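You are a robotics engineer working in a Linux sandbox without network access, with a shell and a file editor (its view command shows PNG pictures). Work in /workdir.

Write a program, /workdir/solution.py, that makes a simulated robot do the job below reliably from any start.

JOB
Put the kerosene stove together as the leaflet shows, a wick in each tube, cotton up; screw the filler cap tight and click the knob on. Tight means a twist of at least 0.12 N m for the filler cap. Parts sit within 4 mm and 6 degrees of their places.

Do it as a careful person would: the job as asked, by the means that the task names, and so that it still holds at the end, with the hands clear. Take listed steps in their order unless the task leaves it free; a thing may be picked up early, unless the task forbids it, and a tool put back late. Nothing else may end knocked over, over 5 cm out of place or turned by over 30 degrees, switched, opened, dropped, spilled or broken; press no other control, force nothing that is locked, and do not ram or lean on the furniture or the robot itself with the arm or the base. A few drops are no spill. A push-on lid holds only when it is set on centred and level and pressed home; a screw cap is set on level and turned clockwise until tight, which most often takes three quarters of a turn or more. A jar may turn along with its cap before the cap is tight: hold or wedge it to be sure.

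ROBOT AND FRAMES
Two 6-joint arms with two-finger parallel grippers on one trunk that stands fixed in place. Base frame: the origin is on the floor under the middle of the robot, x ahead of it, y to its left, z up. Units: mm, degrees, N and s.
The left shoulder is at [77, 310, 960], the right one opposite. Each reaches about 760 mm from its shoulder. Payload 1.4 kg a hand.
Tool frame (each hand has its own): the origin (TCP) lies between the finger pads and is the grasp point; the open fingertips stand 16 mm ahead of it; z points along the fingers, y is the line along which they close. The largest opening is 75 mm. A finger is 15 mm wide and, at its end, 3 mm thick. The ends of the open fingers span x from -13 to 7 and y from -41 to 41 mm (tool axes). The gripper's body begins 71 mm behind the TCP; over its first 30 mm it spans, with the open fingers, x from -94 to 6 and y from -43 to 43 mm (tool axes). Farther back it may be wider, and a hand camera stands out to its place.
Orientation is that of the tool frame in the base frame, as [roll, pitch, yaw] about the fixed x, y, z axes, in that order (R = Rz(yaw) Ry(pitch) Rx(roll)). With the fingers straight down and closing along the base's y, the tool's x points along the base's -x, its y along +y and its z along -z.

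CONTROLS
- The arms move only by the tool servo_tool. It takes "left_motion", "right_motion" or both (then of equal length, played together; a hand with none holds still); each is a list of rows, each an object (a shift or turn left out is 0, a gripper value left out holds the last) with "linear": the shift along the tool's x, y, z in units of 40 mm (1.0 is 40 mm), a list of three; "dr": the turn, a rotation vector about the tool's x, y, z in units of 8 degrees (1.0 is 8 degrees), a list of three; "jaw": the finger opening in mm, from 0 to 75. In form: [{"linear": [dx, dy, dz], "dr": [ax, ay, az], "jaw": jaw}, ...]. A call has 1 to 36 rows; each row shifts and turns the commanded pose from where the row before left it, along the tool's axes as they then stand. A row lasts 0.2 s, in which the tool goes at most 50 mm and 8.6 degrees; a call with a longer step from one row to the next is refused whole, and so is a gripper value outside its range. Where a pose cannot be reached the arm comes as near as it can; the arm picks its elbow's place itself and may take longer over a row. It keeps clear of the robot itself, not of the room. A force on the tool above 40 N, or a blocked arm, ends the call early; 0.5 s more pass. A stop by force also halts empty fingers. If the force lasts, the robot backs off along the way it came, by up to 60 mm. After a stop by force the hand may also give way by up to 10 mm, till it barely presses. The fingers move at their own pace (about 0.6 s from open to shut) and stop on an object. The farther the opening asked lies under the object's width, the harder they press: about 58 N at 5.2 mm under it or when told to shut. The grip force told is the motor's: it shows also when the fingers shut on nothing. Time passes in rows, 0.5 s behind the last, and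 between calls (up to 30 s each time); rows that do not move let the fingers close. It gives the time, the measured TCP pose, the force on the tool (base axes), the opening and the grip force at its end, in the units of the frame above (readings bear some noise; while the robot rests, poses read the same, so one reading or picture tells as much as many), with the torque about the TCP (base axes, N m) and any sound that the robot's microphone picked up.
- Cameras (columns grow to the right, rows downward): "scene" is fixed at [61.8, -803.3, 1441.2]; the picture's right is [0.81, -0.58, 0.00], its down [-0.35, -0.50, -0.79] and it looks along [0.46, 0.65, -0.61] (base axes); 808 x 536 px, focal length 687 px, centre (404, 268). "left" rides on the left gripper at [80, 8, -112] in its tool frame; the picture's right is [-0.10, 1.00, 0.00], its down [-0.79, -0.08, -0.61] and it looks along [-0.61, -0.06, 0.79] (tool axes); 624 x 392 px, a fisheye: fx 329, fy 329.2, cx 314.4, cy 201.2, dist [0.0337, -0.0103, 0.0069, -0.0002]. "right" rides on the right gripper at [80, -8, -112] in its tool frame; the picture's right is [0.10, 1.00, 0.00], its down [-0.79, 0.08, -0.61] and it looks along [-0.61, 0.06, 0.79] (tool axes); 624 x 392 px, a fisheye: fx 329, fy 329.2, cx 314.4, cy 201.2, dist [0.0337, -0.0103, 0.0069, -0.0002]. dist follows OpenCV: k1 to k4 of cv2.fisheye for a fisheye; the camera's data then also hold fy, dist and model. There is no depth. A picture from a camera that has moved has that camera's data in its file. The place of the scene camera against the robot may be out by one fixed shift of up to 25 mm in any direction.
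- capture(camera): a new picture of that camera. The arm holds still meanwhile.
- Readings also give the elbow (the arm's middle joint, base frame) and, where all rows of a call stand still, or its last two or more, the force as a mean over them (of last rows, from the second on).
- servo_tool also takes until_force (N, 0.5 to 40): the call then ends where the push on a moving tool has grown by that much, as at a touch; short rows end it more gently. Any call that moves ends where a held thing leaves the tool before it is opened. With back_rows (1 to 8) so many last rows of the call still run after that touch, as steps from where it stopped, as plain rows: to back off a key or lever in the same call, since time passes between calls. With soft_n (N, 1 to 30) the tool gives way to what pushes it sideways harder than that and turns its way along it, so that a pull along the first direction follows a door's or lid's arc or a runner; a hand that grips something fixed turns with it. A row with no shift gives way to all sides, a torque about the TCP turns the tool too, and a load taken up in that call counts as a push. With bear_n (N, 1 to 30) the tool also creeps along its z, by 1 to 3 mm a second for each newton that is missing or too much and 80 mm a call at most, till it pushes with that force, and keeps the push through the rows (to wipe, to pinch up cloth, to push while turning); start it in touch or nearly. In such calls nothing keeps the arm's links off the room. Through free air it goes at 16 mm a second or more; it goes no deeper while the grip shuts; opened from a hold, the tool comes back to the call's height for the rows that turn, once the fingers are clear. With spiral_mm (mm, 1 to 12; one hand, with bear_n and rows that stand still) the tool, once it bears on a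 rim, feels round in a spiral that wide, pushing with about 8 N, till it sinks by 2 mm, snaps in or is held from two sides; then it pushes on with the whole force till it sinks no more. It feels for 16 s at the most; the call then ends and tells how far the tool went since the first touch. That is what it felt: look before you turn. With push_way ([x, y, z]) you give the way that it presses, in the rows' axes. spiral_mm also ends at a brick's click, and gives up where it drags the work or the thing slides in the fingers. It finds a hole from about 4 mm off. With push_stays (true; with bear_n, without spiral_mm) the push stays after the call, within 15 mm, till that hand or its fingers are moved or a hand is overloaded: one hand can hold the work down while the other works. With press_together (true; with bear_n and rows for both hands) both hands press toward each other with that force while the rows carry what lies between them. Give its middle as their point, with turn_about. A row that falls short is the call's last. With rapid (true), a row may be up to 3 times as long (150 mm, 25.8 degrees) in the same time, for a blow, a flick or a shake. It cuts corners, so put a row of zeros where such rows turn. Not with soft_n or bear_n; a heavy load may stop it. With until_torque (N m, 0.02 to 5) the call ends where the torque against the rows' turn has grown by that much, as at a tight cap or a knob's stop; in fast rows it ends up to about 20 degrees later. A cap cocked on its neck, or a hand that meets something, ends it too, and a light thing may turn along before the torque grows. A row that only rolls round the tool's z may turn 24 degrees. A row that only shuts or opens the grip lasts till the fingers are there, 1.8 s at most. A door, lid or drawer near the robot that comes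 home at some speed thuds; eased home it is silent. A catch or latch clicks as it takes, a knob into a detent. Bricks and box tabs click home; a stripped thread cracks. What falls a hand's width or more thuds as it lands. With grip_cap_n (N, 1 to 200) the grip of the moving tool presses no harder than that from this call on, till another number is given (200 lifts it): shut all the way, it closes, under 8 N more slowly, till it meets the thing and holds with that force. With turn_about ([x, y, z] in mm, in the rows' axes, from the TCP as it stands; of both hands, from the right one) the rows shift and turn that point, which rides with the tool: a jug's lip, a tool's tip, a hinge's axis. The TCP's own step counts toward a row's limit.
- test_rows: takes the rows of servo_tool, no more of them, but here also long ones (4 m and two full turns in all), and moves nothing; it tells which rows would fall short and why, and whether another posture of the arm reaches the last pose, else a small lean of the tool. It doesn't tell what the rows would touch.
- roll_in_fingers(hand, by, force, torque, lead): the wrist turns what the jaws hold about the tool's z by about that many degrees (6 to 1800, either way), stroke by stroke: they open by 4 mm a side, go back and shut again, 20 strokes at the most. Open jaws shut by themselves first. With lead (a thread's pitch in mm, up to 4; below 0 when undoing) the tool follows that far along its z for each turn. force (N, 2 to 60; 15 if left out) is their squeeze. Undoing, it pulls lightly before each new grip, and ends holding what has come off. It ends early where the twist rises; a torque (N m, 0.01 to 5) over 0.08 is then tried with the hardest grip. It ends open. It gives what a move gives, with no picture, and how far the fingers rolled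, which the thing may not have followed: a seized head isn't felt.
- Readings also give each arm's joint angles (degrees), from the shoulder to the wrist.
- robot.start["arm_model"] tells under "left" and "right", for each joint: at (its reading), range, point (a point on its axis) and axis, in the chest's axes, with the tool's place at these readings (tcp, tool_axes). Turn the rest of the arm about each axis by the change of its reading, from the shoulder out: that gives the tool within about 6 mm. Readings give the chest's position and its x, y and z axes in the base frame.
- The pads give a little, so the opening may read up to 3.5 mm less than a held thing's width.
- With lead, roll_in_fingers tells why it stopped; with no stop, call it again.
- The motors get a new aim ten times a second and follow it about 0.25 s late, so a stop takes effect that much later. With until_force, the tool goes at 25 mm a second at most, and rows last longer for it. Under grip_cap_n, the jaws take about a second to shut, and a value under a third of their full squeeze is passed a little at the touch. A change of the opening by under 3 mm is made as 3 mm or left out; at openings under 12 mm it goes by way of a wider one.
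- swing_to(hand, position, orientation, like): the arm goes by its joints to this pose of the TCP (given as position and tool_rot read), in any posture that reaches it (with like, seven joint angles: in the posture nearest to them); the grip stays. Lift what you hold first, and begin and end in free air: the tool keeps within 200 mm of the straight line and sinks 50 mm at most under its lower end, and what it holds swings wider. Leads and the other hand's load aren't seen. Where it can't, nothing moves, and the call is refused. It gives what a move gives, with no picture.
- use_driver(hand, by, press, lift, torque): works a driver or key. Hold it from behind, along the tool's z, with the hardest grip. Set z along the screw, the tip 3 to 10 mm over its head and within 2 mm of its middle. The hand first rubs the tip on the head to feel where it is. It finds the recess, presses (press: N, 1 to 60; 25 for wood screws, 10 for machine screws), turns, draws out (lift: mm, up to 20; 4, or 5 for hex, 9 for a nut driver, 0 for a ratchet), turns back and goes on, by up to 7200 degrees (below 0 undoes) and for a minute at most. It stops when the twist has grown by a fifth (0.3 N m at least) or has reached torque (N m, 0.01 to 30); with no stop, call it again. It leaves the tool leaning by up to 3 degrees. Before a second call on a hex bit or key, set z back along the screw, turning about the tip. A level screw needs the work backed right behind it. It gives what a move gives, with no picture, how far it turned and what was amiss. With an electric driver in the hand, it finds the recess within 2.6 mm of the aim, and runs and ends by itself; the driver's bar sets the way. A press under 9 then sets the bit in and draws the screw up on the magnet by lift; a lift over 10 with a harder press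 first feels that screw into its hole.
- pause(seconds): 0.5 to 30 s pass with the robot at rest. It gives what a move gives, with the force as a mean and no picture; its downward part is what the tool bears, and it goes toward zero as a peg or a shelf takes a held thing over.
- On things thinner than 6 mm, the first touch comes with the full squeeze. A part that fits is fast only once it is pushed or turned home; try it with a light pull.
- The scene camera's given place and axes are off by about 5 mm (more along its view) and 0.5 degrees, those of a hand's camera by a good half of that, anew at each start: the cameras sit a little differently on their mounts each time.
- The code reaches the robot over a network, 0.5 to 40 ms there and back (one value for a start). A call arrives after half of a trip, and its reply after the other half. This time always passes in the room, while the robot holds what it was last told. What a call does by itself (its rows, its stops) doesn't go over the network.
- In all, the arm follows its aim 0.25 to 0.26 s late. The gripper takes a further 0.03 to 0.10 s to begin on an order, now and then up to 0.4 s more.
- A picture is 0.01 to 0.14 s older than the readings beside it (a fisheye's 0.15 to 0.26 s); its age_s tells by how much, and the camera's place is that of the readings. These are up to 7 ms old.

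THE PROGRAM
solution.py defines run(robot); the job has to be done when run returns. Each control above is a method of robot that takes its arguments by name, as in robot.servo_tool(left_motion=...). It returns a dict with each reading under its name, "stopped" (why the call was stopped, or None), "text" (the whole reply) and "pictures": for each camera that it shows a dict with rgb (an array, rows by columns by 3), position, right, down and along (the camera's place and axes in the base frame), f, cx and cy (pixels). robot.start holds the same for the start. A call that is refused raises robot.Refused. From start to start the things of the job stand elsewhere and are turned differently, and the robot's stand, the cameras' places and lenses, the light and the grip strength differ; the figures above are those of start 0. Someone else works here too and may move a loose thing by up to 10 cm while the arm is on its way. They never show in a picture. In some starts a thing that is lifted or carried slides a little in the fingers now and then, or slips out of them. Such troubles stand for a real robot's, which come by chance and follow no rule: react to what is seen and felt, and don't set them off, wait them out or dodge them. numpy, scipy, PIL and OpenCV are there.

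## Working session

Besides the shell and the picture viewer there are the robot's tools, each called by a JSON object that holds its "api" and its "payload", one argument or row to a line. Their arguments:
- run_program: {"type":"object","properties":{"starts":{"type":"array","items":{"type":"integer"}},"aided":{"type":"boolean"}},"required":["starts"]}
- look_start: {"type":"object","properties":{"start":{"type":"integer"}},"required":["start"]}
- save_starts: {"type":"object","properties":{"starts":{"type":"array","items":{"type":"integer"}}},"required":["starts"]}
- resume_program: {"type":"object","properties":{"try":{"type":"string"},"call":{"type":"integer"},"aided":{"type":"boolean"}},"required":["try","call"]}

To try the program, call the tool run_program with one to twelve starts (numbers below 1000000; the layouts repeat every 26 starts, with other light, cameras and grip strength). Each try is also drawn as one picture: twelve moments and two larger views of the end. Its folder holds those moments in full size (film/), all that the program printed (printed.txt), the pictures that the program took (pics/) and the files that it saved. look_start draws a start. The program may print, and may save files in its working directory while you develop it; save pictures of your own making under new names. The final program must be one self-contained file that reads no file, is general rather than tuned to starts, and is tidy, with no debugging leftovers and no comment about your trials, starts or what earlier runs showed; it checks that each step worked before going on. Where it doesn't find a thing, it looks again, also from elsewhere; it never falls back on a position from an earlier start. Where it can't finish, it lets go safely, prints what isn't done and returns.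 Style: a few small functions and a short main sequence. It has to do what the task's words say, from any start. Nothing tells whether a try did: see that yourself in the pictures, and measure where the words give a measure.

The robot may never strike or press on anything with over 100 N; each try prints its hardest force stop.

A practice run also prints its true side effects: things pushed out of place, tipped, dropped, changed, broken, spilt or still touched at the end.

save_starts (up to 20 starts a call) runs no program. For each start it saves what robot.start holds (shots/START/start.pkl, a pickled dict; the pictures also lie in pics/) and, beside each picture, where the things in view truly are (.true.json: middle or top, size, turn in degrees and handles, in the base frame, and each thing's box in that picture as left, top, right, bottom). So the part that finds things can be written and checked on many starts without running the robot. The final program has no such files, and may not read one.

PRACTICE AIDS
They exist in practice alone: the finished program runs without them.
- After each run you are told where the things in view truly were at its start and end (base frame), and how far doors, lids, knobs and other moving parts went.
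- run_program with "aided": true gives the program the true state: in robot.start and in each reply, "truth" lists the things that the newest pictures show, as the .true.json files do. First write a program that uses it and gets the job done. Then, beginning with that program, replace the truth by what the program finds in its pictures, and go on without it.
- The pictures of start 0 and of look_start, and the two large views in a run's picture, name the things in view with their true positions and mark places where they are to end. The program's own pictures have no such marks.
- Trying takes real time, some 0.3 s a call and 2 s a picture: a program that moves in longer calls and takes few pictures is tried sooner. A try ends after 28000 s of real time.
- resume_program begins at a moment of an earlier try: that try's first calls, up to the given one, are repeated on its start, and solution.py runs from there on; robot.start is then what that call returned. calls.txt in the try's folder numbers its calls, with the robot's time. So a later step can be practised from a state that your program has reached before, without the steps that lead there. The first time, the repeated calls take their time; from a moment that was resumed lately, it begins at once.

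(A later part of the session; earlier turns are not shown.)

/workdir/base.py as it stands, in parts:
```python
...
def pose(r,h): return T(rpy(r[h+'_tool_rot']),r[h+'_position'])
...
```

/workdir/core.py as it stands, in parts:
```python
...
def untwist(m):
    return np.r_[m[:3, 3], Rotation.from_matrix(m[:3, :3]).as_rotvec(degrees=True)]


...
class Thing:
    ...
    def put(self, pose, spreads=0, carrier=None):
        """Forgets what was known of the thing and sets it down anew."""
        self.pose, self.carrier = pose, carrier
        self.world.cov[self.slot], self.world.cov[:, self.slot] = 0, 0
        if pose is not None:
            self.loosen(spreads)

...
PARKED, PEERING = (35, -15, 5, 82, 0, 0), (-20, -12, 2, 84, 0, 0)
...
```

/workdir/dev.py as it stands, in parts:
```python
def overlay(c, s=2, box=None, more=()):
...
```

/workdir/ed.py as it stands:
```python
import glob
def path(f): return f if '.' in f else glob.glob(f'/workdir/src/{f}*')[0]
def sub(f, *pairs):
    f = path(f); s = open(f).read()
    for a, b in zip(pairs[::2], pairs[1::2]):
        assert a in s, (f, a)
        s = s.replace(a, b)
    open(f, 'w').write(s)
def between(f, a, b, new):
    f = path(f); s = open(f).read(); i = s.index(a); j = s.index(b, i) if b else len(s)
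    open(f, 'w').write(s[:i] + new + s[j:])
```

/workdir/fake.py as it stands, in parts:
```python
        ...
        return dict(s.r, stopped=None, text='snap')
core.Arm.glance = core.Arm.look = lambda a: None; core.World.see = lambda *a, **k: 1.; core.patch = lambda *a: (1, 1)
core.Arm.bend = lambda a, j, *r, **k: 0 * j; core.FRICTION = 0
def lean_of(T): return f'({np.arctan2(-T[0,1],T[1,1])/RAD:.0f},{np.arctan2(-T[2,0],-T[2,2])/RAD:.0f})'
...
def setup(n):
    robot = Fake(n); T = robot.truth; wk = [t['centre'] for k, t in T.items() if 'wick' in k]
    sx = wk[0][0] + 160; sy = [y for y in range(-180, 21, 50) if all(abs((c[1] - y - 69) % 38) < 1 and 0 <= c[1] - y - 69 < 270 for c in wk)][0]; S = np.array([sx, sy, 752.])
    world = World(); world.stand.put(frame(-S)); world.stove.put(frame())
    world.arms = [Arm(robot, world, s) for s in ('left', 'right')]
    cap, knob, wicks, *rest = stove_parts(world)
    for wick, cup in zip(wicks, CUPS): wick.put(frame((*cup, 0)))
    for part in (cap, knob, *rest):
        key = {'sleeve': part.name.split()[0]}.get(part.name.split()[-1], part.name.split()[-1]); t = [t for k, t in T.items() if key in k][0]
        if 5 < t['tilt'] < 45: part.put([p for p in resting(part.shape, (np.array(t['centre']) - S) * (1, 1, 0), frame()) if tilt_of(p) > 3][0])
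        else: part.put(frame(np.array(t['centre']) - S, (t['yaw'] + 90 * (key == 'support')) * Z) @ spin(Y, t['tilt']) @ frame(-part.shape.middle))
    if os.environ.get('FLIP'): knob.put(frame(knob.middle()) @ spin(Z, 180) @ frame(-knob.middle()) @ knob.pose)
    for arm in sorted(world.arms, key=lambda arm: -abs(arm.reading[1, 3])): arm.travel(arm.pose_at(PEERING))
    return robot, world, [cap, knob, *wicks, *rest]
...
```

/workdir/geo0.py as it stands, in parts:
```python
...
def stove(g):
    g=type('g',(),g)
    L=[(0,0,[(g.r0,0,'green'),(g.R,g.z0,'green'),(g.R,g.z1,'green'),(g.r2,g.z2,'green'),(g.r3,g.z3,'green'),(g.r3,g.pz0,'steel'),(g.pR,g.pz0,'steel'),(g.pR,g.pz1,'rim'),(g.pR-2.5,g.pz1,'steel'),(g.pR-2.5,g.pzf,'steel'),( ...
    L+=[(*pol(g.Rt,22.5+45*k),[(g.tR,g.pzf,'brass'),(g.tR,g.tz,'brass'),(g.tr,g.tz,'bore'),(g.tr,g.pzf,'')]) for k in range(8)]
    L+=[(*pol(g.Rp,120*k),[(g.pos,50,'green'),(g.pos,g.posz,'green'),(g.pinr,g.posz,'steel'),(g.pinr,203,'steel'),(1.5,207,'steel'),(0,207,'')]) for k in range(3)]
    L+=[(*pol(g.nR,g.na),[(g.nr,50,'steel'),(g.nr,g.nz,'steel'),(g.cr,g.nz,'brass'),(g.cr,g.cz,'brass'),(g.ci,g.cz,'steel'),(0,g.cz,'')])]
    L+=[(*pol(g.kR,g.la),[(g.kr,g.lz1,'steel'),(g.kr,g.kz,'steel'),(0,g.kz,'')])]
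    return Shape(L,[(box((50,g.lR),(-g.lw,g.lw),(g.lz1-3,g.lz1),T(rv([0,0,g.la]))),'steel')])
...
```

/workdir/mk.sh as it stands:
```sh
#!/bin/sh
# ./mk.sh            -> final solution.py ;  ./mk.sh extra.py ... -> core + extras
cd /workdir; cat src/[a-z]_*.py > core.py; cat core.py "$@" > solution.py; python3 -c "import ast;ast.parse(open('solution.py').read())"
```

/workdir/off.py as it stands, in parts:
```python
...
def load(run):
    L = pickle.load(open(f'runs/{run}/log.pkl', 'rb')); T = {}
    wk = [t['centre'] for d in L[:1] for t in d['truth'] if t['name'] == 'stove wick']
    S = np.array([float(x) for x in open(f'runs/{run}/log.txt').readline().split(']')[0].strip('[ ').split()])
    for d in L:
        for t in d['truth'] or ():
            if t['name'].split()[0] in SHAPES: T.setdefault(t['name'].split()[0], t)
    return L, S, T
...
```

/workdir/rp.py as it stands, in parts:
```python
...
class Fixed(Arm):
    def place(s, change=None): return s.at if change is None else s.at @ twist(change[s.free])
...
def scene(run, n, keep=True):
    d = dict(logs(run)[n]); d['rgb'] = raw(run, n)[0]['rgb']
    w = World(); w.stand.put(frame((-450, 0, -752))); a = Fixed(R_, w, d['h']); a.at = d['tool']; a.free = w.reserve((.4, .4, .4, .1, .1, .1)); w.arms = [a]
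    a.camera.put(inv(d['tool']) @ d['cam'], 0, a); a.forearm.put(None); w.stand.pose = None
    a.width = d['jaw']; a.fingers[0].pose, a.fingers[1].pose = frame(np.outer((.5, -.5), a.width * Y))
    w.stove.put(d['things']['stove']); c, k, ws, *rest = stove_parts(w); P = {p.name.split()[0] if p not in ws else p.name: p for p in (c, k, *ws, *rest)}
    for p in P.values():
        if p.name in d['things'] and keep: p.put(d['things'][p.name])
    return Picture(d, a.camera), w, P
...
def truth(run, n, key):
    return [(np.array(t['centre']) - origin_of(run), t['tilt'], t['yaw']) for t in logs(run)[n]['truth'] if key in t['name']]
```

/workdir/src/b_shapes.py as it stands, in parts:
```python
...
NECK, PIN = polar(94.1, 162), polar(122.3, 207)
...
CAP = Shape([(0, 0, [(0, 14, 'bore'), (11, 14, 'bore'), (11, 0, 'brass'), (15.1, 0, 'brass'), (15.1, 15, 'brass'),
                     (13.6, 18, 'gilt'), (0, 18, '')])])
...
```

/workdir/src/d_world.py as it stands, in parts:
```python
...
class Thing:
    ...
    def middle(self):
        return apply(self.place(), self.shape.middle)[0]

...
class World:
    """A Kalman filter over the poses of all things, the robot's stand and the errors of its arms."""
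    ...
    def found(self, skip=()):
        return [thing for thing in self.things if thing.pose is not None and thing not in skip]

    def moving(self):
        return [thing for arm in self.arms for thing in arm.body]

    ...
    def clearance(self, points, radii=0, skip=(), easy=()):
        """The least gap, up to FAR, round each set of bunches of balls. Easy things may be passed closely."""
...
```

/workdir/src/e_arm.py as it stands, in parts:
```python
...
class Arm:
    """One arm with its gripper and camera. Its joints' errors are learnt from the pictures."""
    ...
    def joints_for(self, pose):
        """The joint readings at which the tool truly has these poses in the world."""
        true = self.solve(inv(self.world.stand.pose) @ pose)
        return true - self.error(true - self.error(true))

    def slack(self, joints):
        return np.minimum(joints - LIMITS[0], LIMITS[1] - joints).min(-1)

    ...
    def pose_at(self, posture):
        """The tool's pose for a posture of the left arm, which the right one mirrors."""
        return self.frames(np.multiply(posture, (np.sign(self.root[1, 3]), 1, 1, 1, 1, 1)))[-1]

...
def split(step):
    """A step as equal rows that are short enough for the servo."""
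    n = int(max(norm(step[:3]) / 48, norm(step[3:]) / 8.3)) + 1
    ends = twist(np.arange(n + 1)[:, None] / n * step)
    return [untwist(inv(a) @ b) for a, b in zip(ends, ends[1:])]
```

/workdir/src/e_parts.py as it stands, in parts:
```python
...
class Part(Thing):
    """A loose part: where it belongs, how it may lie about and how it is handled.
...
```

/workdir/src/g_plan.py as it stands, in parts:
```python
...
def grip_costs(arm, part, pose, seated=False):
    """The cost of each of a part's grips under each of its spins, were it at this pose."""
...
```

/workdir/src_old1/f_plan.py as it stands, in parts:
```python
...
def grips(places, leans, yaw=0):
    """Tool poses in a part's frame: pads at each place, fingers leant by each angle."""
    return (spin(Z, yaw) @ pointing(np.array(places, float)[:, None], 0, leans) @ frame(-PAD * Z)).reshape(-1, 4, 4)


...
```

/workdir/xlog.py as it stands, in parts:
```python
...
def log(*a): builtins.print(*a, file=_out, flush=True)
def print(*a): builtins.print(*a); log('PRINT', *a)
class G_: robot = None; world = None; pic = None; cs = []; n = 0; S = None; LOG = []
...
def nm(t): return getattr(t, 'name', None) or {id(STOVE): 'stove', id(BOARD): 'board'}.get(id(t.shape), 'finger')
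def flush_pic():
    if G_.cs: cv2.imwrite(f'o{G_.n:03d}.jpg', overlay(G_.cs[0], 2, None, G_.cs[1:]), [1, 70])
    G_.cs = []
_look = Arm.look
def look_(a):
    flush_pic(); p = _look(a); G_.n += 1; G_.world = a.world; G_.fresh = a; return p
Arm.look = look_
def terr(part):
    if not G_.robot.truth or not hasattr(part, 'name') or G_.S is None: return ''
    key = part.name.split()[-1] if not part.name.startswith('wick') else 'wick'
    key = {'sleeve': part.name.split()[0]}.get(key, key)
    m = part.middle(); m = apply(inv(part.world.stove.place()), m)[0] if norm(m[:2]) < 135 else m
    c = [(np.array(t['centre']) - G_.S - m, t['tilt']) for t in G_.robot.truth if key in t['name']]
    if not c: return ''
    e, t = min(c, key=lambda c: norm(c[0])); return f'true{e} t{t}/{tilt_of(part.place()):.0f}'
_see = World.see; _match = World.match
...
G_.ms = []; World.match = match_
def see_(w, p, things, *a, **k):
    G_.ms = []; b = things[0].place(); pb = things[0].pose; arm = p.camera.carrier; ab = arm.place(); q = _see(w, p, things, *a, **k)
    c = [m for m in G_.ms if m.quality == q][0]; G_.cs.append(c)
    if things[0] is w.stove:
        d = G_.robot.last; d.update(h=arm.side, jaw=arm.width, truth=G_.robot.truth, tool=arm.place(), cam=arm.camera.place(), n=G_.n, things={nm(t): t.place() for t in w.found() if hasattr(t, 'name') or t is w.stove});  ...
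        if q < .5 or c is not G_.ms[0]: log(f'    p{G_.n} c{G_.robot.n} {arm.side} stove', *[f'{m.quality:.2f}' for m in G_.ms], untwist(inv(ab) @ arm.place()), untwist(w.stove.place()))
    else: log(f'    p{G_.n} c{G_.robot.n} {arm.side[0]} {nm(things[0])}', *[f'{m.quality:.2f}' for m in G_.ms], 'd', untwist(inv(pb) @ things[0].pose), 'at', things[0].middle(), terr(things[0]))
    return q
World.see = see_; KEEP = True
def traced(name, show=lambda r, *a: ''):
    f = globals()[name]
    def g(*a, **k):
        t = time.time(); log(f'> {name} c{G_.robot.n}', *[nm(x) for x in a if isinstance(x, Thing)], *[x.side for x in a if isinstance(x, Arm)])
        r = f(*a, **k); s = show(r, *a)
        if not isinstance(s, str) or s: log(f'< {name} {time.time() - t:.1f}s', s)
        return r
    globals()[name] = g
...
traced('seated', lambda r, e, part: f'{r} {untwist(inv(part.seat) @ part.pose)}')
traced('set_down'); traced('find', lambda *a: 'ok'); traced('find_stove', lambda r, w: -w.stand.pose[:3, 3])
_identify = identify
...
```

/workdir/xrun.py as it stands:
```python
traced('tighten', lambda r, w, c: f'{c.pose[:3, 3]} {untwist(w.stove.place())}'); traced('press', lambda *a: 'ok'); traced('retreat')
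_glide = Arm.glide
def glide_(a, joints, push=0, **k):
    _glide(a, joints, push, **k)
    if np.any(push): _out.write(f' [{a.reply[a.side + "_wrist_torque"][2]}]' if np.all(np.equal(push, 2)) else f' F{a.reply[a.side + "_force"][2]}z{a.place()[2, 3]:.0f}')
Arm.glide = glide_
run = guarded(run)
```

```bash
cd /workdir && python3 - <<'E'
from ed import *
between('xlog.py','def see_(','World.see = see_','''def see_(w, ps, things, *a, **k):
    G_.ms = []; pb = things[0].pose; arm = ps[0].camera.carrier; ab = arm.place(); qs = _see(w, ps, things, *a, **k)
    cs = [[m for m in G_.ms if m.quality == q][-1] for q in qs]; G_.cs += [c for c in cs if c.picture is G_.pic]; c = cs[0]
    for o in cs:
        if o.picture is not G_.pic: G_.old.append(o)
    if things[0] is w.stove:
        d = G_.robot.last; d.update(h=arm.side, jaw=arm.width, truth=G_.robot.truth, tool=arm.place(), cam=arm.camera.place(), n=G_.n, things={nm(t): t.place() for t in w.found() if hasattr(t, 'name') or t is w.stove}); d['rgb'] = None; d['call'] = G_.robot.n; G_.LOG.append(d)
        if qs[0] < .5 or c is not G_.ms[0]: log(f'    p{G_.n} c{G_.robot.n} {arm.side} stove', *[f'{m.quality:.2f}' for m in G_.ms], untwist(inv(ab) @ arm.place()), untwist(w.stove.place()))
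    else: log(f'    p{G_.n} c{G_.robot.n} {"".join(p.camera.carrier.side[0] for p in ps)} {nm(things[0])}', *[f'{m.quality:.2f}' + '*' * (m in cs and len(G_.ms) > len(ps)) for m in G_.ms], 'd', untwist(inv(pb) @ things[0].pose), 'at', things[0].middle(), terr(things[0]))
    return qs
''')
between('xlog.py','def flush_pic','_look = Arm.look','''def flush_pic():
    if G_.old:
        n, cs = G_.prev
        cs = cs + G_.old; cv2.imwrite(f'o{n:03d}.jpg', overlay(cs[0], 2, None, cs[1:]), [1, 70])
    if G_.cs: cv2.imwrite(f'o{G_.n:03d}.jpg', overlay(G_.cs[0], 2, None, G_.cs[1:]), [1, 70])
    G_.prev = G_.n, G_.cs; G_.cs = []; G_.old = []
G_.old = []
''')
sub('xlog.py',"G_.n += 1; G_.world = a.world;","G_.n += 1; G_.pic = p; G_.world = a.world;","traced('find', lambda *a: 'ok'); ","traced('survey', lambda r, w, ps, sp: ' '.join(p.name.split()[0] + ('-' if p.pose is None else '+') for p in ps)); ")
sub('fake.py',"core.World.see = lambda *a, **k: 1.","core.World.see = lambda *a, **k: [1.]","arm.pose_at(PEERING)","arm.pose_at((-20, -12, 2, 84, 0, 0))")
sub('rp.py',"a.forearm.put(None);","[l.put(None) for l in a.limbs];")
E
./mk.sh dev.py xlog.py xrun.py; export OMP_NUM_THREADS=1; (timeout 560 python3 fake.py 0 1 2 3 4 5 6 7 8 9 10 11 12 > /tmp/f1.txt 2>&1 & timeout 560 python3 fake.py 13 14 15 16 17 18 19 20 21 22 23 24 25 > /tmp/f2.txt 2>&1; wait); cat /tmp/f1.txt /tmp/f2.txt
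```

```text
0: filler:r(21,20)(-20,20) turn:r(80,40)120 knob:r(-77,29)(-90,-60)[4s] inner:r(-8,40)(-0,40) flame:r(31,30)(20,30) outer:r(-57,40)(40,40) heat:r(14,50)(40,50) pan:r(30,40)(30,40) | 18s 214 calls
1: filler:l(-75,10)(-40,10) turn:r(100,40)120 knob:l(-6,0)(-90,0)*[12s] knob:r(90,30)(140,-60)!blind inner:r(-11,30)(40,30) flame:l(-75,30)(-30,30) outer:l(-55,40)(-30,40) heat:r(-2,40)(60,40) pan:l(56,20)(-30,20) | 30s 235 calls
2: filler:l(-21,20)(-40,20) turn:r(90,40)120 knob:r(88,1)(105,0)*[8s] knob:l(-75,30)(-160,-60)!blind inner:r(-28,30)(30,30) flame:r(56,30)(30,30) outer:r(-40,40)(50,40) heat:r(24,40)(60,40) pan:l(13,30)(-30,30) | 26s 230 calls
3: filler:l(-53,20)(-40,20) turn:r(90,40)120 knob:r(80,50)(121,-40)*[23s] knob:r(-59,-30)(70,60) inner:r(-17,30)(30,30) flame:r(29,30)(30,30) outer:r(-45,40)(50,40) heat:r(20,42)(50,50) pan:l(-47,30)(-30,30) | 41s 233 calls
4: filler:r(42,10)(-20,10) turn:r(80,40)120 knob:r(50,-0)(-69,-0)*E[11s] knob:r(-159,-30)(-40,60)!blind inner:r(-23,30)(20,30) flame:r(-43,20)(20,20) outer:r(-57,30)(30,30) heat:r(26,30)(50,30) pan:r(30,20)(30,20) | 27s 228 calls
5: filler:r(17,10)(-20,10) turn:r(90,40)120 knob:l(80,-29)(-80,60)!blind inner:r(4,40)(40,40) flame:r(4,30)(30,30) outer:r(-54,40)(40,40) heat:r(9,40)(50,40) pan:l(7,40)(-30,40) | 17s 216 calls
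6: filler:l(-89,20)(-50,20) turn:r(90,40)120 knob:r(95,29)(-90,-60) inner:r(-16,20)(40,20) flame:l(-77,20)(-40,20) outer:r(-33,30)(50,30) heat:r(18,30)(60,30) pan:l(25,20)(-30,20) | 19s 221 calls
7: filler:l(-2,0)(-150,0) turn:r(90,40)120 knob:r(-23,1)(-111,0)*[7s] knob:r(-111,-30)(80,60) inner:r(68,30)(30,30) flame:r(30,30)(30,30) outer:r(-14,40)(50,40) heat:r(10,40)(60,40) pan:l(-42,30)(-30,30) | 24s 230 calls
8: filler:l(-127,10)(-40,10) turn:r(90,40)120 knob:l(-139,0)(-56,10)*E[17s] knob:r(34,20)(106,20)*[9s] knob:r(-74,30)(140,-60)!blind inner:r(-34,30)(30,30) flame:r(71,20)(30,20) outer:r(-32,30)(50,30) heat:r(11,40)(50,40) pan:l(-25,30)(-30,30) | 46s 239 calls
9: filler:r(33,10)(-20,10) turn:r(80,40)120 knob:r(5,-1)(21,-0)*[12s] knob:r(21,30)(-100,-60) inner:r(5,50)(137,-40)*[5s] inner:r(17,30)(20,30) flame:r(-0,20)(20,20) outer:r(-48,30)(40,30) heat:r(5,40)(50,40) pan:l(-57,50)(-30,50) | 36s 240 calls
10: filler:r(16,10)(-20,10) turn:r(80,40)120 knob:r(-0,29)(-100,-60) inner:r(-40,40)(-0,40) flame:r(-0,30)(20,30) outer:r(-53,40)(40,40) heat:r(16,50)(40,50) pan:r(30,40)(30,40) | 16s 216 calls
11: filler:r(77,0)(-20,0) turn:r(90,40)120 knob:r(93,29)(-90,-60) inner:r(-22,20)(30,20) flame:l(-80,30)(-50,30) outer:r(-80,30)(40,30) heat:r(6,30)(50,30) pan:l(-45,30)(-30,30) | 20s 227 calls
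12: filler:l(-0,-5)(-140,-30)!blind turn:r(100,40)120 knob:r(22,-0)(54,30)*E[19s] knob:r(-36,-30)(90,60) inner:r(-13,20)(40,20) flame:r(112,40)(50,40) outer:l(-50,30)(-30,30) heat:r(3,40)(60,40) pan:l(12,20)(-30,20) | 41s 236 calls
13: filler:r(-18,-12)(150,-40)!blind turn:r(90,40)120 knob:r(-117,40)(140,-50)!blind inner:r(-18,30)(30,30) flame:r(47,20)(30,20) outer:r(-30,30)(50,30) heat:r(4,40)(50,40) pan:l(2,30)(-30,30) | 18s 215 calls
14: ##filler cap: no grip for the filler cap knob:r(17,-1)(-40,-0)*[15s] knob:r(-40,30)(-70,-60) inner:r(-33,20)(30,20) flame:r(-50,20)(30,20) outer:r(-45,30)(40,30) heat:r(-7,30)(50,30) pan:l(3,30)(-30,30) | 33s 206 calls
15: filler:r(39,10)(-20,10) turn:r(80,40)120 knob:r(-59,-21)(-71,-20)*[17s] knob:r(-71,30)(140,-60)!blind inner:r(-31,20)(20,20) flame:r(40,20)(20,20) outer:r(-34,30)(30,30) heat:r(-0,30)(50,30) pan:l(29,40)(-30,40) | 35s 226 calls
16: filler:r(171,23)(80,50) turn:r(90,40)120 knob:r(-46,20)(37,0)*E[13s] knob:r(-53,30)(140,-60)!blind inner:r(-25,30)(30,30) flame:r(20,20)(30,20) outer:r(-38,30)(50,30) heat:r(10,31)(50,40) pan:l(-33,30)(-30,30) | 33s 232 calls
17: filler:l(-4,0)(-120,0) turn:r(90,40)110 knob:r(85,-29)(80,60) inner:r(10,40)(40,40) flame:l(-50,30)(-30,30) outer:r(-14,20)(22,20)* outer:l(-48,40)(-20,40) heat:r(23,50)(60,50) pan:l(-40,30)(-30,30) | 19s 243 calls
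18: ##filler cap: no grip for the filler cap knob:r(-17,29)(-90,-60)!blind inner:r(-1,40)(40,40) flame:r(30,40)(20,40) outer:r(-57,40)(50,40) heat:r(3,50)(40,50) pan:l(-77,50)(-30,50) | 15s 190 calls
19: filler:r(70,10)(-20,10) turn:r(90,40)120 knob:r(84,29)(-80,-60)[4s] inner:r(-25,20)(30,20) flame:r(-4,20)(30,20) outer:r(-68,30)(40,30) heat:r(24,30)(50,30) pan:l(-64,30)(-30,30) | 21s 227 calls
20: filler:l(-58,20)(-40,20) turn:r(90,40)120 knob:r(147,-29)(70,60) inner:r(-11,30)(30,30) flame:r(51,30)(30,30) outer:r(-50,40)(50,40) heat:r(7,40)(60,40) pan:l(-24,30)(-30,30) | 16s 219 calls
21: filler:r(-65,10)(-20,10) turn:r(80,40)120 knob:r(-31,29)(140,-60)!blind inner:r(-4,20)(20,20) flame:r(-53,20)(20,20) outer:r(-63,30)(30,30) heat:r(-0,30)(50,30) pan:r(60,40)(30,40) | 17s 213 calls
22: filler:r(31,20)(-20,20) turn:r(90,40)120 knob:r(33,61)(47,60)*[24s] knob:r(-43,10)(97,0)*E[12s] knob:l(-173,-30)(-50,60) inner:r(7,50)(-125,-40)* inner:r(-5,40)(40,40) flame:r(-30,40)(20,40) outer:r(-40,40)(50,40) heat:r(9,50)(40,50) pan:l(2,50)(-30,50) | 56s 253 calls
23: filler:r(116,10)(-20,10) turn:r(80,40)120 knob:r(127,-29)(60,60) inner:r(-28,20)(20,20) flame:r(-9,20)(20,20) outer:r(-71,30)(30,30) heat:r(-0,30)(50,30) pan:r(7,30)(30,30) | 19s 214 calls
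24: filler:r(18,-3)(140,-30)!blind turn:r(90,40)120 knob:r(-4,-10)(-15,-10)*[27s] knob:r(-15,0)(9,0)*[23s] knob:r(69,50)(-103,-40)*[19s] knob:r(77,-30)(80,60) inner:r(6,20)(-73,20)*[13s] inner:r(107,-0)(65,-0)*[6s] inner:r(-115,-30)(-0,60) flame:r(41,20)(30,20) outer:r(-42,30)(40,30) heat:r(11,30)(50,30) pan:l(31,30)(-30,30) | 108s 274 calls
25: filler:r(89,10)(-20,10) turn:r(90,40)120 knob:r(86,21)(-62,20)*[32s]~ knob:r(-62,-30)(80,60) inner:r(1,10)(94,10)*[3s] inner:r(94,-30)(-0,60) flame:r(-0,10)(20,10) outer:r(-67,30)(30,30) heat:r(-15,30)(50,30) pan:r(1,20)(30,20) | 56s 239 calls
```

```bash
cd /workdir && export OMP_NUM_THREADS=1; cat > t39.py <<'E'
from fake import *
for n in sys.argv[1:]:
    robot, world, parts = setup(n); cap = parts[0]
    print(n, 'stand', -world.stand.pose[:3,3], 'cap', cap.middle(), [(p.name[:5], p.middle().round()) for p in parts[1:2] + parts[10:]])
    start = cap.place()
    for berth in (12, 6, 0):
        world.stand.berth = berth
        for arm in world.arms:
            a = grip_costs(arm, cap, start); b = grip_costs(arm, cap, cap.base.place() @ cap.seat, True)
            print(berth, arm.side, a.min(), b.min(), (a.min(0) + b.min(0)).min(), np.isfinite(a).sum())
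E
python3 t39.py 14 18 12; grep -h "insert" runs/026*/log.txt | grep -v '^>' | grep -c "eyes 1"; grep -h -A1 "insert c.* knob" runs/026*/log.txt | head -5;  for d in runs/02[56]*; do echo $d $(grep -h "insert" $d/log.txt | grep -A1 knob | grep eyes | cut -c1-100); done
```

```text
14 stand [435. -80. 752.] cap [-230. -269.   -3.] [('knob', array([-193., -124.,   11.])), ('inner', array([ -81., -397.,   44.])), ('flame', array([-115., -165.,   14.])), ('outer', array([ -95., -278.,   48.])), ('heat ', array([  71., -326.,   56.])), ('pan s', array([ 36., 243.,  13.]))]
12 left inf 2.1136307104085423 inf 0
12 right inf 2.302119562582985 inf 0
6 left inf 2.1136307104085423 inf 0
6 right inf 2.302119562582985 inf 0
0 left inf 2.1136307104085423 inf 0
0 right inf 2.302119562582985 inf 0
18 stand [585. -80. 752.] cap [-231. -231.   -3.] [('knob', array([-154.,  -75.,   11.])), ('inner', array([ -81., -410.,   44.])), ('flame', array([-115., -165.,   14.])), ('outer', array([-194., -321.,   48.])), ('heat ', array([  87., -326.,   56.])), ('pan s', array([ 24., 282.,  13.]))]
12 left inf 2.5820628959816694 inf 0
12 right inf 2.2816071883213636 inf 0
6 left inf 2.5820628959816694 inf 0
6 right inf 2.2816071883213636 inf 0
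0 left inf 2.5820628959816694 inf 0
0 right inf 2.2816071883213636 inf 0
12 stand [435.  20. 752.] cap [-230.    94.     2.6] [('knob', array([-198., -122.,   11.])), ('inner', array([-113., -383.,   44.])), ('flame', array([-211.,   12.,   14.])), ('outer', array([-185., -243.,   48.])), ('heat ', array([   0., -223.,   56.])), ('pan s', array([-13., 349.,  13.]))]
12 left 16.249500772134077 1.9687701135041822 21.340272615520043 6
12 right 16.706948308944735 2.412427286332779 22.1420522781871 7
6 left 16.249500772134077 1.9687701135041822 21.340272615520043 9
6 right 16.706948308944735 2.412427286332779 22.1420522781871 8
0 left 16.249500772134077 1.9687701135041822 21.340272615520043 13
0 right 16.706948308944735 2.412427286332779 21.878110506683342 14
2
> insert c181 knob right
    p53 c185 l knob 0.52 0.46 d [-0.  -0.  -0.1 -0.   0.  -0. ] at [-110.6  -56.8  114. ] true[-0.3  0.7  1. ] t2/0
--
> insert c212 knob right
    p53 c216 l knob 0.77 0.77 d [-0.1 -0.   0.  -0.1 -0.3  0. ] at [-119.8  -60.3   97.9] true[-0.2 -0.5  0.1] t0/3
runs/025_start0 < insert 26.9s eyes 2 at [-2.3 0.8 1.9 0.8 8.1 0.2]
runs/025_start5 < insert 36.1s eyes 2 at [ 0.5 0.4 -1.3 -0.2 0.1 0.1]
runs/026_start27 < insert 60.4s eyes 2 at [-1.9 -0.1 -0.6 -0.1 1.1 -0. ]
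runs/026_start29 < insert 136.8s eyes 2 at [ 1.3 -0.9 -0.6 -0.1 -0. -0.5]
runs/026_start33 < insert 44.5s eyes 1 at [0.7 1. 3.6 0. 0.2 0.1]
runs/026_start34
runs/026_start35
runs/026_start38
runs/026_start39 < insert 40.2s eyes 2 at [ 0.4 -0.1 -1.3 0.2 -0.4 -0.1]
runs/026_start41 < insert 51.4s eyes 1 at [-3.3 -0.1 -2.3 0.3 10.6 0.2]
runs/026_start42 < insert 63.6s eyes 2 at [-0. -0. -1.2 -0.2 -0. -0.1]
runs/026_start48 < insert 55.9s eyes 2 at [-1.2 0.7 -1.1 0.2 0.5 0.3]
runs/026_start50
runs/026_start51 < insert 42.4s eyes 2 at [-3. 0.4 1.6 -0.4 1.1 -0.1]
```

```bash
cd /workdir && export OMP_NUM_THREADS=1; cat > t39.py <<'E'
from fake import *
for n in sys.argv[1:]:
    robot, world, parts = setup(n); cap = parts[0]
    print(n, [t for k, t in robot.truth.items() if 'cap' in k], cap.place())
    arm = world.arms[1]; pose = cap.place()
    tools = (pose @ cap.spins[:, None] @ cap.grips).reshape(-1, 4, 4)
    j = arm.joints_for(tools); ok = (arm.slack(j) > 3) & (tools[:, 2, 2] < -.4)
    print(ok.sum())
    for t in world.found([*world.moving()]):
        g = arm.clearance(j[ok], 45, None, [o for o in world.found() if o is not t], (cap, world.board, world.table))
        print(getattr(t, 'name', t.shape.radius), g.max(), (g > 2).sum())
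E
python3 t39.py 14 18; diff src_ok025/g_plan.py src/g_plan.py; grep -n "TABLE" src_ok025/b_shapes.py
```

```text
14 [{'name': 'filler cap', 'centre': [205.0, -349.0, 749.0], 'size': [30.0, 30.0, 18.0], 'yaw': -37.0, 'tilt': 0, 'foot_top_z': [740.0, 758.0], 'box': [63, -35, 104, 5]}] [[   0.8    0.6    0.  -230. ]
 [  -0.6    0.8    0.  -269. ]
 [   0.     0.     1.   -12. ]
 [   0.     0.     0.     1. ]]
529
488.44143891997436 21.45100871278433 135
154.80898498195702 50.0 512
455.23401609372223 13.804034851137317 7
958.2898357715615 16.40000000000046 229
360.49686191095174 50.0 529
filler cap 21.97459795246504 529
knob 50.0 500
wick 1 50.0 529
wick 2 50.0 529
wick 3 50.0 529
wick 4 50.0 529
wick 5 50.0 529
wick 6 50.0 529
wick 7 50.0 529
wick 8 50.0 529
inner sleeve 50.0 488
flame spreader 50.0 484
outer sleeve 50.0 371
heat shield 50.0 512
pan support 50.0 529
18 [{'name': 'filler cap', 'centre': [354.0, -311.0, 749.0], 'size': [30.0, 30.0, 18.0], 'yaw': 7.0, 'tilt': 0, 'foot_top_z': [740.0, 758.0], 'box': [108, 119, 135, 147]}] [[   1.    -0.1    0.  -231. ]
 [   0.1    1.     0.  -231. ]
 [   0.     0.     1.   -12. ]
 [   0.     0.     0.     1. ]]
548
488.44143891997436 50.0 542
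154.80898498195702 50.0 521
455.23401609372223 17.537049286935485 17
958.2898357715615 16.400000000000468 266
360.49686191095174 50.0 548
filler cap 21.974597952465068 548
knob 50.0 534
wick 1 50.0 548
wick 2 50.0 548
wick 3 50.0 548
wick 4 50.0 548
wick 5 50.0 548
wick 6 50.0 548
wick 7 50.0 548
wick 8 50.0 548
inner sleeve 50.0 526
flame spreader 50.0 515
outer sleeve 38.30880321324038 196
heat shield 50.0 548
pan support 50.0 548
35a36,42
> def hidden(part, places):
>     """Whether something other than the arms stands between the part and each of these places."""
>     world, rays = part.world, places - part.middle()
>     view = {thing: frame(-part.middle()) @ thing.place() for thing in world.found([part, *world.moving()])}
>     return cast(view, unit(rays))[0] < norm(rays, axis=1)
> 
> 
40c47
<     cost, ok = np.full(lean.shape, np.inf), (abs(lean - 5) < 60) & (abs(roll) < 25)
---
>     cost, ok = np.full(lean.shape, np.inf), (abs(lean) < 66) & (abs(roll) < 25)
44a52,53
>     if not seated:
>         cost[ok] += 12 * hidden(part, (tools[ok] @ arm.camera.pose)[:, :3, 3] - 15 * Z)
53c62
<     skip = [part, world.board, world.table, *world.arms[0].body, *world.arms[1].body]
---
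>     skip = [part, world.board, world.table, *world.moving()]
130:TABLE_TOP, PAN_FLOOR, NECK_SHOULDER, TUBE_TOP, POST_SHOULDER = -12, 75.5, 84.2, 103.2, 195.2
149:               (grid((-215, 125), (-420, 420), (TABLE_TOP, -.02)), 'side')])
150:TABLE = Shape(blocks=[(grid((-245, 400), (-900, 900), (-60, TABLE_TOP)), 'wood')])
151:LEAFLET = Shape(blocks=[(grid((160, 400), (-100, 520), (TABLE_TOP, 260)), 'air')])
```

```bash
cd /workdir && diff src_ok025/e_parts.py src/e_parts.py; diff src_ok025/d_world.py src/d_world.py | head -120; python3 - <<'E'
import json
for n in range(26):
    T={}
    for c in ('scene','left','right'):
        for t in json.load(open(f'shots/{n}/pics/000_{c}.true.json'))['things']: T[t['name']+(str(t['centre'][1]) if 'wick' in t['name'] else '')]=t
    wk=[t['centre'] for k,t in T.items() if 'wick' in k]; sx=wk[0][0]+160
    c=[t for k,t in T.items() if 'cap' in k][0]; k=[t for k,t in T.items() if 'knob' in k][0]
    print(n, sx, 'cap', c['centre'][0]-sx, c['centre'][1], c['centre'][2]-752, c['tilt'], '| knob', k['centre'][0]-sx, k['centre'][1], k['centre'][2]-752, k['tilt'], k['yaw'])
E
```

```text
21c21,22
<     its seat at which it is lined up; from the height of drop it is let go. Spins leave it as it is."""
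---
>     its seat at which it is lined up; from the height of drop it is let go. If it stays higher than
>     snag, it has caught on something. Spins leave it as it is."""
24c25
<                  base=None, drop=0, force=200):
---
>                  base=None, drop=0, snag=5, force=200):
27c28
<         self.weight, self.stages, self.drop, self.force = weight, stages, drop, force
---
>         self.weight, self.stages, self.drop, self.snag, self.force = weight, stages, drop, snag, force
45c46
<         self.last = self.middle()
---
>         self.last = self.place()
47a49,54
>     def keep_way_up(self):
>         """A sleeve looks the same from both ends. It is taken to lie as it last did, or as toppled off the board."""
>         way = off_board(self.middle())[1] if self.last is None else self.last[:3, 2]
>         if self.shape in (INNER, OUTER, SHIELD) and tilt_of(self.pose) > 45 and self.pose[:3, 2] @ way < 0:
>             self.pose = self.pose @ flipped(self.shape)
> 
49c56
<         return max(self.width / 2, self.width - 3.5) < opening < self.width + 4
---
>         return max(.7, self.width - 3.5) < opening < self.width + 4
54c61,62
<     cap = Part(world, 'filler cap', CAP, (*NECK, 90), [(0, 0, 12, 0)], 29, .3, (12,), (UPRIGHT, flipped(CAP)))
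---
>     cap = Part(world, 'filler cap', CAP, (*NECK, 90), [(0, 0, 12, 0)], 29, .3, (12,),
>                (UPRIGHT, lying(CAP), flipped(CAP)), snag=3)
59,61c67,69
<                   (lying(WICK), UPRIGHT), drop=10, force=25) for k, tube in enumerate((0, 7, 1, 6, 2, 5, 3, 4))]
<     inner = Part(world, 'inner sleeve', INNER, PAN_FLOOR * Z, [(0, 0, 76, 0), (0, 0, 68, 0)], 58, 1, (56, 32),
<                  (UPRIGHT, lying(INNER)), np.r_[ROUND, ROUND @ flipped(INNER)])
---
>                   (lying(WICK),), drop=10, force=25) for k, tube in enumerate((0, 7, 1, 6, 2, 5, 3, 4))]
>     inner = Part(world, 'inner sleeve', INNER, PAN_FLOOR * Z, [(0, 0, z, 0) for z in (76, 68, 50)], 58, 1, (56, 32),
>                  (UPRIGHT, lying(INNER)))
4c4
<     """A rigid body, posed in the frame of whatever carries it. While it is not found, its pose is None."""
---
>     """A rigid body, posed in the frame of whatever carries it. While it is not found, its pose is None.
6,7c6,9
<     def __init__(self, world, shape, pose=None, carrier=None, spreads=np.zeros(6)):
<         self.world, self.shape, self.pose, self.carrier = world, shape, pose, carrier
---
>     The arms keep farther from it by its berth."""
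> 
>     def __init__(self, world, shape, pose=None, carrier=None, spreads=np.zeros(6), berth=0):
>         self.world, self.shape, self.pose, self.carrier, self.berth = world, shape, pose, carrier, berth
44,45c46,48
<         self.things, self.arms, self.clicked, self.rng = [], [], False, np.random.default_rng(0)
<         self.stand, self.stove = Thing(self, STAND), Thing(self, STOVE)
---
>         self.things, self.arms, self.mover, self.clicked = [], [], None, False
>         self.rng = np.random.default_rng(0)
>         self.stand, self.stove = Thing(self, STAND, berth=12), Thing(self, STOVE)
56a60,62
>     def moving(self):
>         return [thing for arm in self.arms for thing in arm.body]
> 
77c83
<         contour.quality = contour.found.sum() / (np.where(contour.clear, 1, .7).sum() + 3)
---
>         contour.quality, contour.surprise = contour.found.sum() / (np.where(contour.clear, 1, .7).sum() + 3), x @ x
86,95c92,114
<     def see(self, picture, things, jolt=None, least=.35):
<         """Learns from the picture where the things are. The first may have been jolted by such spreads."""
<         contour, cov = self.match(picture, things), self.cov.copy()
<         if jolt is not None:
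<             things[0].loosen(jolt)
<             jolted = self.match(picture, things)
<             contour, self.cov = (jolted, self.cov) if jolted.quality > contour.quality + .15 else (contour, cov)
<         if contour.quality > least:
<             self.learn(contour)
<         return contour.quality
---
>     def see(self, pictures, things, jolt=None):
>         """Learns where the things are, and gives how well each picture shows them.
> 
>         The first thing may have been jolted by such spreads; that is believed only on good evidence."""
>         before, outcomes = (self.state, self.cov, [thing.pose for thing in self.things]), []
>         for doubt in (0, .12)[:1 if jolt is None else 2]:
>             self.recall(*before)
>             things[0].loosen(jolt if doubt else 0)
>             contours = []
>             for picture in pictures:
>                 contours.append(self.match(picture, things))
>                 if contours[-1].quality > .35:
>                     self.learn(contours[-1])
>             worth = np.mean([contour.quality - .01 * contour.surprise for contour in contours]) - doubt
>             outcomes.append((worth, contours, (self.state, self.cov, [thing.pose for thing in self.things])))
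>         _, contours, after = max(outcomes, key=lambda outcome: outcome[0])
>         self.recall(*after)
>         return [contour.quality for contour in contours]
> 
>     def recall(self, state, cov, poses):
>         self.state, self.cov = state.copy(), cov.copy()
>         for thing, pose in zip(self.things, poses):
>             thing.pose = pose
102c121
<             away = norm(points[:, :, 0] - thing.middle(), axis=2) - thing.shape.radius
---
>             away = norm(points[:, :, 0] - thing.middle(), axis=2) - thing.shape.radius - thing.berth
104c123
<             scale, margin = (4, 2) if thing in easy else (1, 0)
---
>             scale, margin = (4, 2) if thing in easy else (1, thing.berth)
0 585.0 cap -208.0 -50.0 9.0 0 | knob -177.0 -106.0 11.0 89 103.0
1 485.0 cap -188.0 50.0 9.0 0 | knob -213.0 163.0 11.0 90 -6.0
2 535.0 cap -208.0 177.0 9.0 0 | knob -172.0 -43.0 11.0 89 88.0
3 535.0 cap -204.0 -34.0 9.0 0 | knob -242.0 -221.0 2.0 180 -180.0
4 485.0 cap -197.0 -133.0 9.0 0 | knob -199.0 -297.0 11.0 87 -40.0
5 535.0 cap -204.0 -228.0 9.0 0 | knob -117.0 91.0 11.0 89 80.0
6 435.0 cap -206.0 76.0 9.0 0 | knob -190.0 -47.0 11.0 89 -85.0
7 535.0 cap -231.0 181.0 -3.0 0 | knob -145.0 -389.0 11.0 89 -23.0
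8 485.0 cap -205.0 113.0 9.0 0 | knob -162.0 2.0 11.0 87 -49.0
9 535.0 cap -210.0 -105.0 9.0 0 | knob -233.0 64.0 -1.0 89 -175.0
10 585.0 cap -201.0 -185.0 9.0 0 | knob -190.0 -266.0 11.0 89 180.0
11 435.0 cap -188.0 -114.0 9.0 0 | knob -75.0 -313.0 11.0 89 -87.0
12 435.0 cap -230.0 114.0 3.0 31 | knob -198.0 -102.0 11.0 89 -68.0
13 485.0 cap -226.0 -7.0 3.0 34 | knob -88.0 -449.0 11.0 90 63.0
14 435.0 cap -230.0 -349.0 -3.0 0 | knob -193.0 -204.0 11.0 89 -163.0
15 485.0 cap -86.0 33.0 9.0 0 | knob -239.0 -322.0 -1.0 89 121.0
16 485.0 cap -228.0 118.0 3.0 30 | knob -165.0 -16.0 11.0 89 44.0
17 535.0 cap -233.0 123.0 -3.0 0 | knob -212.0 -91.0 11.0 89 85.0
18 585.0 cap -231.0 -311.0 -3.0 0 | knob -154.0 -155.0 11.0 89 163.0
19 435.0 cap -25.0 -293.0 9.0 0 | knob -204.0 -49.0 11.0 89 -96.0
20 535.0 cap -206.0 -48.0 9.0 0 | knob -198.0 -119.0 11.0 89 147.0
21 485.0 cap -86.0 -418.0 9.0 0 | knob -100.0 -300.0 11.0 89 149.0
22 585.0 cap -171.0 -135.0 9.0 0 | knob -234.0 -347.0 -1.0 89 33.0
23 485.0 cap -204.0 -95.0 9.0 0 | knob -158.0 -239.0 11.0 89 127.0
24 485.0 cap -227.0 7.0 3.0 33 | knob -239.0 -74.0 2.0 180 176.0
25 435.0 cap -202.0 48.0 9.0 0 | knob -190.0 -103.0 11.0 89 86.0
```

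```bash
cd /workdir && export OMP_NUM_THREADS=1; cat > t39.py <<'E'
from fake import *
for n in sys.argv[1:]:
    robot, world, parts = setup(n); cap = parts[0]; start = cap.place()
    for pad in [(0,0,12,0),(0,0,14,0),(0,0,16,0),(3,0,12,0),(-3,0,12,0),(3,0,14,0),(-3,0,14,0)]:
        c = Part(world, 'c', CAP, (*NECK, 90), [pad], 29, .3, (12,)); cap.put(None); o = []
        for c.play in (16, 8):
          for arm in world.arms:
            a = grip_costs(arm, c, start); b = grip_costs(arm, c, c.base.place() @ c.seat, True); s = a.min(0) + b.min(0); g = s.argmin()
            o.append(f'{arm.side[0]}{c.play} {s.min():.1f} {np.isfinite(a).sum()} ' + (lean_of(start @ c.spins[a[:, g].argmin()] @ c.grips[g]) if np.isfinite(s.min()) else ''))
        c.put(None); print(n, pad, ' | '.join(o))
E
python3 t39.py 14 18 7 17 12 13 16 24
```

```text
14 (0, 0, 12, 0) l16 inf 0  | r16 inf 0  | l8 inf 0  | r8 inf 0 
14 (0, 0, 14, 0) l16 inf 0  | r16 inf 0  | l8 inf 0  | r8 inf 0 
14 (0, 0, 16, 0) l16 inf 0  | r16 inf 0  | l8 inf 0  | r8 inf 0 
14 (3, 0, 12, 0) l16 inf 0  | r16 inf 0  | l8 inf 0  | r8 inf 0 
14 (-3, 0, 12, 0) l16 inf 0  | r16 inf 0  | l8 inf 0  | r8 inf 0 
14 (3, 0, 14, 0) l16 inf 0  | r16 inf 0  | l8 inf 0  | r8 inf 0 
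14 (-3, 0, 14, 0) l16 inf 0  | r16 inf 0  | l8 inf 0  | r8 inf 0 
18 (0, 0, 12, 0) l16 inf 0  | r16 inf 0  | l8 inf 0  | r8 inf 0 
18 (0, 0, 14, 0) l16 inf 0  | r16 inf 0  | l8 inf 0  | r8 inf 0 
18 (0, 0, 16, 0) l16 inf 0  | r16 inf 0  | l8 15.5 1 (-23,60) | r8 inf 0 
18 (3, 0, 12, 0) l16 inf 0  | r16 inf 0  | l8 inf 0  | r8 inf 0 
18 (-3, 0, 12, 0) l16 inf 0  | r16 inf 0  | l8 14.7 1 (-23,60) | r8 inf 0 
18 (3, 0, 14, 0) l16 inf 0  | r16 inf 0  | l8 inf 0  | r8 inf 0 
18 (-3, 0, 14, 0) l16 inf 0  | r16 inf 0  | l8 14.6 1 (-23,60) | r8 inf 0 
7 (0, 0, 12, 0) l16 8.4 1 (-2,0) | r16 9.2 4 (178,0) | l8 8.1 1 (-2,0) | r8 10.2 4 (178,0)
7 (0, 0, 14, 0) l16 7.5 3 (-2,0) | r16 8.4 6 (178,0) | l8 7.5 3 (-2,0) | r8 9.3 6 (178,-10)
7 (0, 0, 16, 0) l16 6.6 4 (-2,0) | r16 8.0 6 (178,0) | l8 7.0 5 (-2,0) | r8 9.3 6 (178,-10)
7 (3, 0, 12, 0) l16 inf 0  | r16 9.1 4 (178,0) | l8 inf 0  | r8 10.0 4 (178,0)
7 (-3, 0, 12, 0) l16 7.1 3 (-2,0) | r16 9.4 3 (178,0) | l8 7.3 3 (-2,0) | r8 10.3 3 (178,0)
7 (3, 0, 14, 0) l16 inf 0  | r16 8.3 6 (178,0) | l8 10.2 1 (-2,0) | r8 9.4 6 (178,0)
7 (-3, 0, 14, 0) l16 6.5 5 (-2,0) | r16 8.6 4 (178,0) | l8 6.7 6 (-2,0) | r8 9.4 4 (178,-10)
17 (0, 0, 12, 0) l16 7.1 2 (-4,0) | r16 9.8 11 (166,20) | l8 7.0 2 (-4,0) | r8 10.4 14 (166,-10)
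17 (0, 0, 14, 0) l16 6.5 4 (-4,0) | r16 9.5 18 (166,-10) | l8 6.8 6 (-4,0) | r8 9.5 27 (166,-10)
17 (0, 0, 16, 0) l16 5.8 5 (-4,0) | r16 8.8 19 (166,20) | l8 6.0 7 (-4,0) | r8 9.4 27 (166,-10)
17 (3, 0, 12, 0) l16 8.8 4 (-154,0) | r16 10.5 14 (166,20) | l8 8.8 4 (-154,0) | r8 10.7 16 (156,20)
17 (-3, 0, 12, 0) l16 6.5 5 (-4,0) | r16 10.7 9 (176,-10) | l8 6.6 7 (-4,0) | r8 11.3 14 (166,-10)
17 (3, 0, 14, 0) l16 6.8 8 (-4,0) | r16 9.2 24 (156,20) | l8 6.9 9 (-4,0) | r8 9.3 29 (156,20)
17 (-3, 0, 14, 0) l16 5.6 7 (-4,0) | r16 9.7 16 (176,-10) | l8 6.0 10 (-4,0) | r8 9.3 21 (166,20)
12 (0, 0, 12, 0) l16 21.3 6 (-0,-5) | r16 22.1 7 (-0,-5) | l8 21.3 2 (-0,-5) | r8 22.1 2 (-0,-5)
12 (0, 0, 14, 0) l16 20.3 9 (-9,-5) | r16 21.1 9 (-9,-5) | l8 20.7 6 (-0,-5) | r8 21.5 6 (-0,-5)
12 (0, 0, 16, 0) l16 14.5 11 (-28,-18) | r16 20.6 11 (-0,-5) | l8 19.7 8 (-0,-5) | r8 20.5 8 (-0,-5)
12 (3, 0, 12, 0) l16 14.5 8 (-28,-18) | r16 15.5 7 (-28,-18) | l8 21.4 4 (-0,-5) | r8 22.3 4 (-0,-5)
12 (-3, 0, 12, 0) l16 21.4 4 (-9,-5) | r16 22.2 6 (-9,-5) | l8 21.3 3 (-0,-5) | r8 22.1 4 (-0,-5)
12 (3, 0, 14, 0) l16 14.8 11 (-28,-18) | r16 15.7 10 (-28,-18) | l8 20.3 8 (-0,-5) | r8 21.1 7 (-0,-5)
12 (-3, 0, 14, 0) l16 14.8 10 (-28,-18) | r16 21.2 10 (-0,-5) | l8 20.6 4 (-0,-5) | r8 21.2 4 (-0,-5)
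13 (0, 0, 12, 0) l16 12.3 5 (-18,-12) | r16 11.9 5 (-18,-12) | l8 12.7 1 (-9,-11) | r8 12.5 1 (-9,-11)
13 (0, 0, 14, 0) l16 9.9 15 (-9,-11) | r16 9.8 18 (-9,-11) | l8 10.9 2 (-9,-11) | r8 10.7 4 (-9,-11)
13 (0, 0, 16, 0) l16 8.8 29 (-9,-11) | r16 8.6 31 (-9,-11) | l8 10.1 11 (-9,-1) | r8 9.4 13 (9,-1)
13 (3, 0, 12, 0) l16 12.5 9 (-27,-4) | r16 11.3 12 (18,-2) | l8 12.2 1 (-0,-10) | r8 11.6 3 (9,-1)
13 (-3, 0, 12, 0) l16 11.2 10 (-9,-11) | r16 11.0 6 (-9,-11) | l8 inf 0  | r8 inf 0 
13 (3, 0, 14, 0) l16 10.3 22 (-9,-11) | r16 9.6 24 (9,-1) | l8 10.4 9 (-9,-1) | r8 9.6 10 (9,-1)
13 (-3, 0, 14, 0) l16 9.5 15 (-9,-11) | r16 9.3 14 (-9,-11) | l8 13.3 2 (-162,22) | r8 14.1 2 (-9,-11)
16 (0, 0, 12, 0) l16 10.0 8 (-9,-3) | r16 8.8 9 (171,23) | l8 10.3 3 (-0,-3) | r8 10.7 4 (-0,-3)
16 (0, 0, 14, 0) l16 8.9 16 (-0,-3) | r16 8.5 16 (162,24) | l8 8.9 6 (-0,-3) | r8 9.5 7 (-0,-3)
16 (0, 0, 16, 0) l16 8.2 25 (-0,-3) | r16 8.5 23 (171,23) | l8 8.5 12 (-0,-3) | r8 9.2 15 (-0,-3)
16 (3, 0, 12, 0) l16 9.2 10 (-0,-3) | r16 9.5 10 (171,23) | l8 9.1 3 (-0,-3) | r8 9.8 4 (-0,-3)
16 (-3, 0, 12, 0) l16 11.2 4 (-18,-4) | r16 9.8 7 (171,23) | l8 inf 0  | r8 11.1 3 (171,23)
16 (3, 0, 14, 0) l16 8.4 19 (-0,-3) | r16 8.6 18 (171,23) | l8 8.6 10 (-0,-3) | r8 9.4 8 (-0,-3)
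16 (-3, 0, 14, 0) l16 9.6 12 (-9,-3) | r16 9.1 13 (171,23) | l8 9.8 3 (-0,-3) | r8 10.3 6 (-0,-3)
24 (0, 0, 12, 0) l16 12.0 4 (-27,-5) | r16 11.1 5 (18,-3) | l8 inf 0  | r8 11.4 2 (9,-2)
24 (0, 0, 14, 0) l16 10.3 17 (-9,-2) | r16 9.5 14 (9,-2) | l8 10.3 4 (-9,-2) | r8 9.5 5 (9,-2)
24 (0, 0, 16, 0) l16 9.2 30 (-9,-2) | r16 8.5 21 (-0,-1) | l8 9.2 12 (-9,-2) | r8 8.5 12 (-0,-1)
24 (3, 0, 12, 0) l16 10.7 9 (-9,-2) | r16 9.7 9 (9,-2) | l8 11.1 2 (-9,-2) | r8 9.9 3 (-0,-1)
24 (-3, 0, 12, 0) l16 12.3 7 (-153,25) | r16 12.4 3 (27,-5) | l8 28.6 1 (-162,23) | r8 inf 0 
24 (3, 0, 14, 0) l16 9.4 20 (-9,-2) | r16 8.7 17 (-0,-1) | l8 9.4 9 (-9,-2) | r8 8.7 10 (-0,-1)
24 (-3, 0, 14, 0) l16 11.5 17 (-18,-3) | r16 10.7 8 (18,-3) | l8 12.3 2 (-9,-2) | r8 10.8 2 (9,-2)
```

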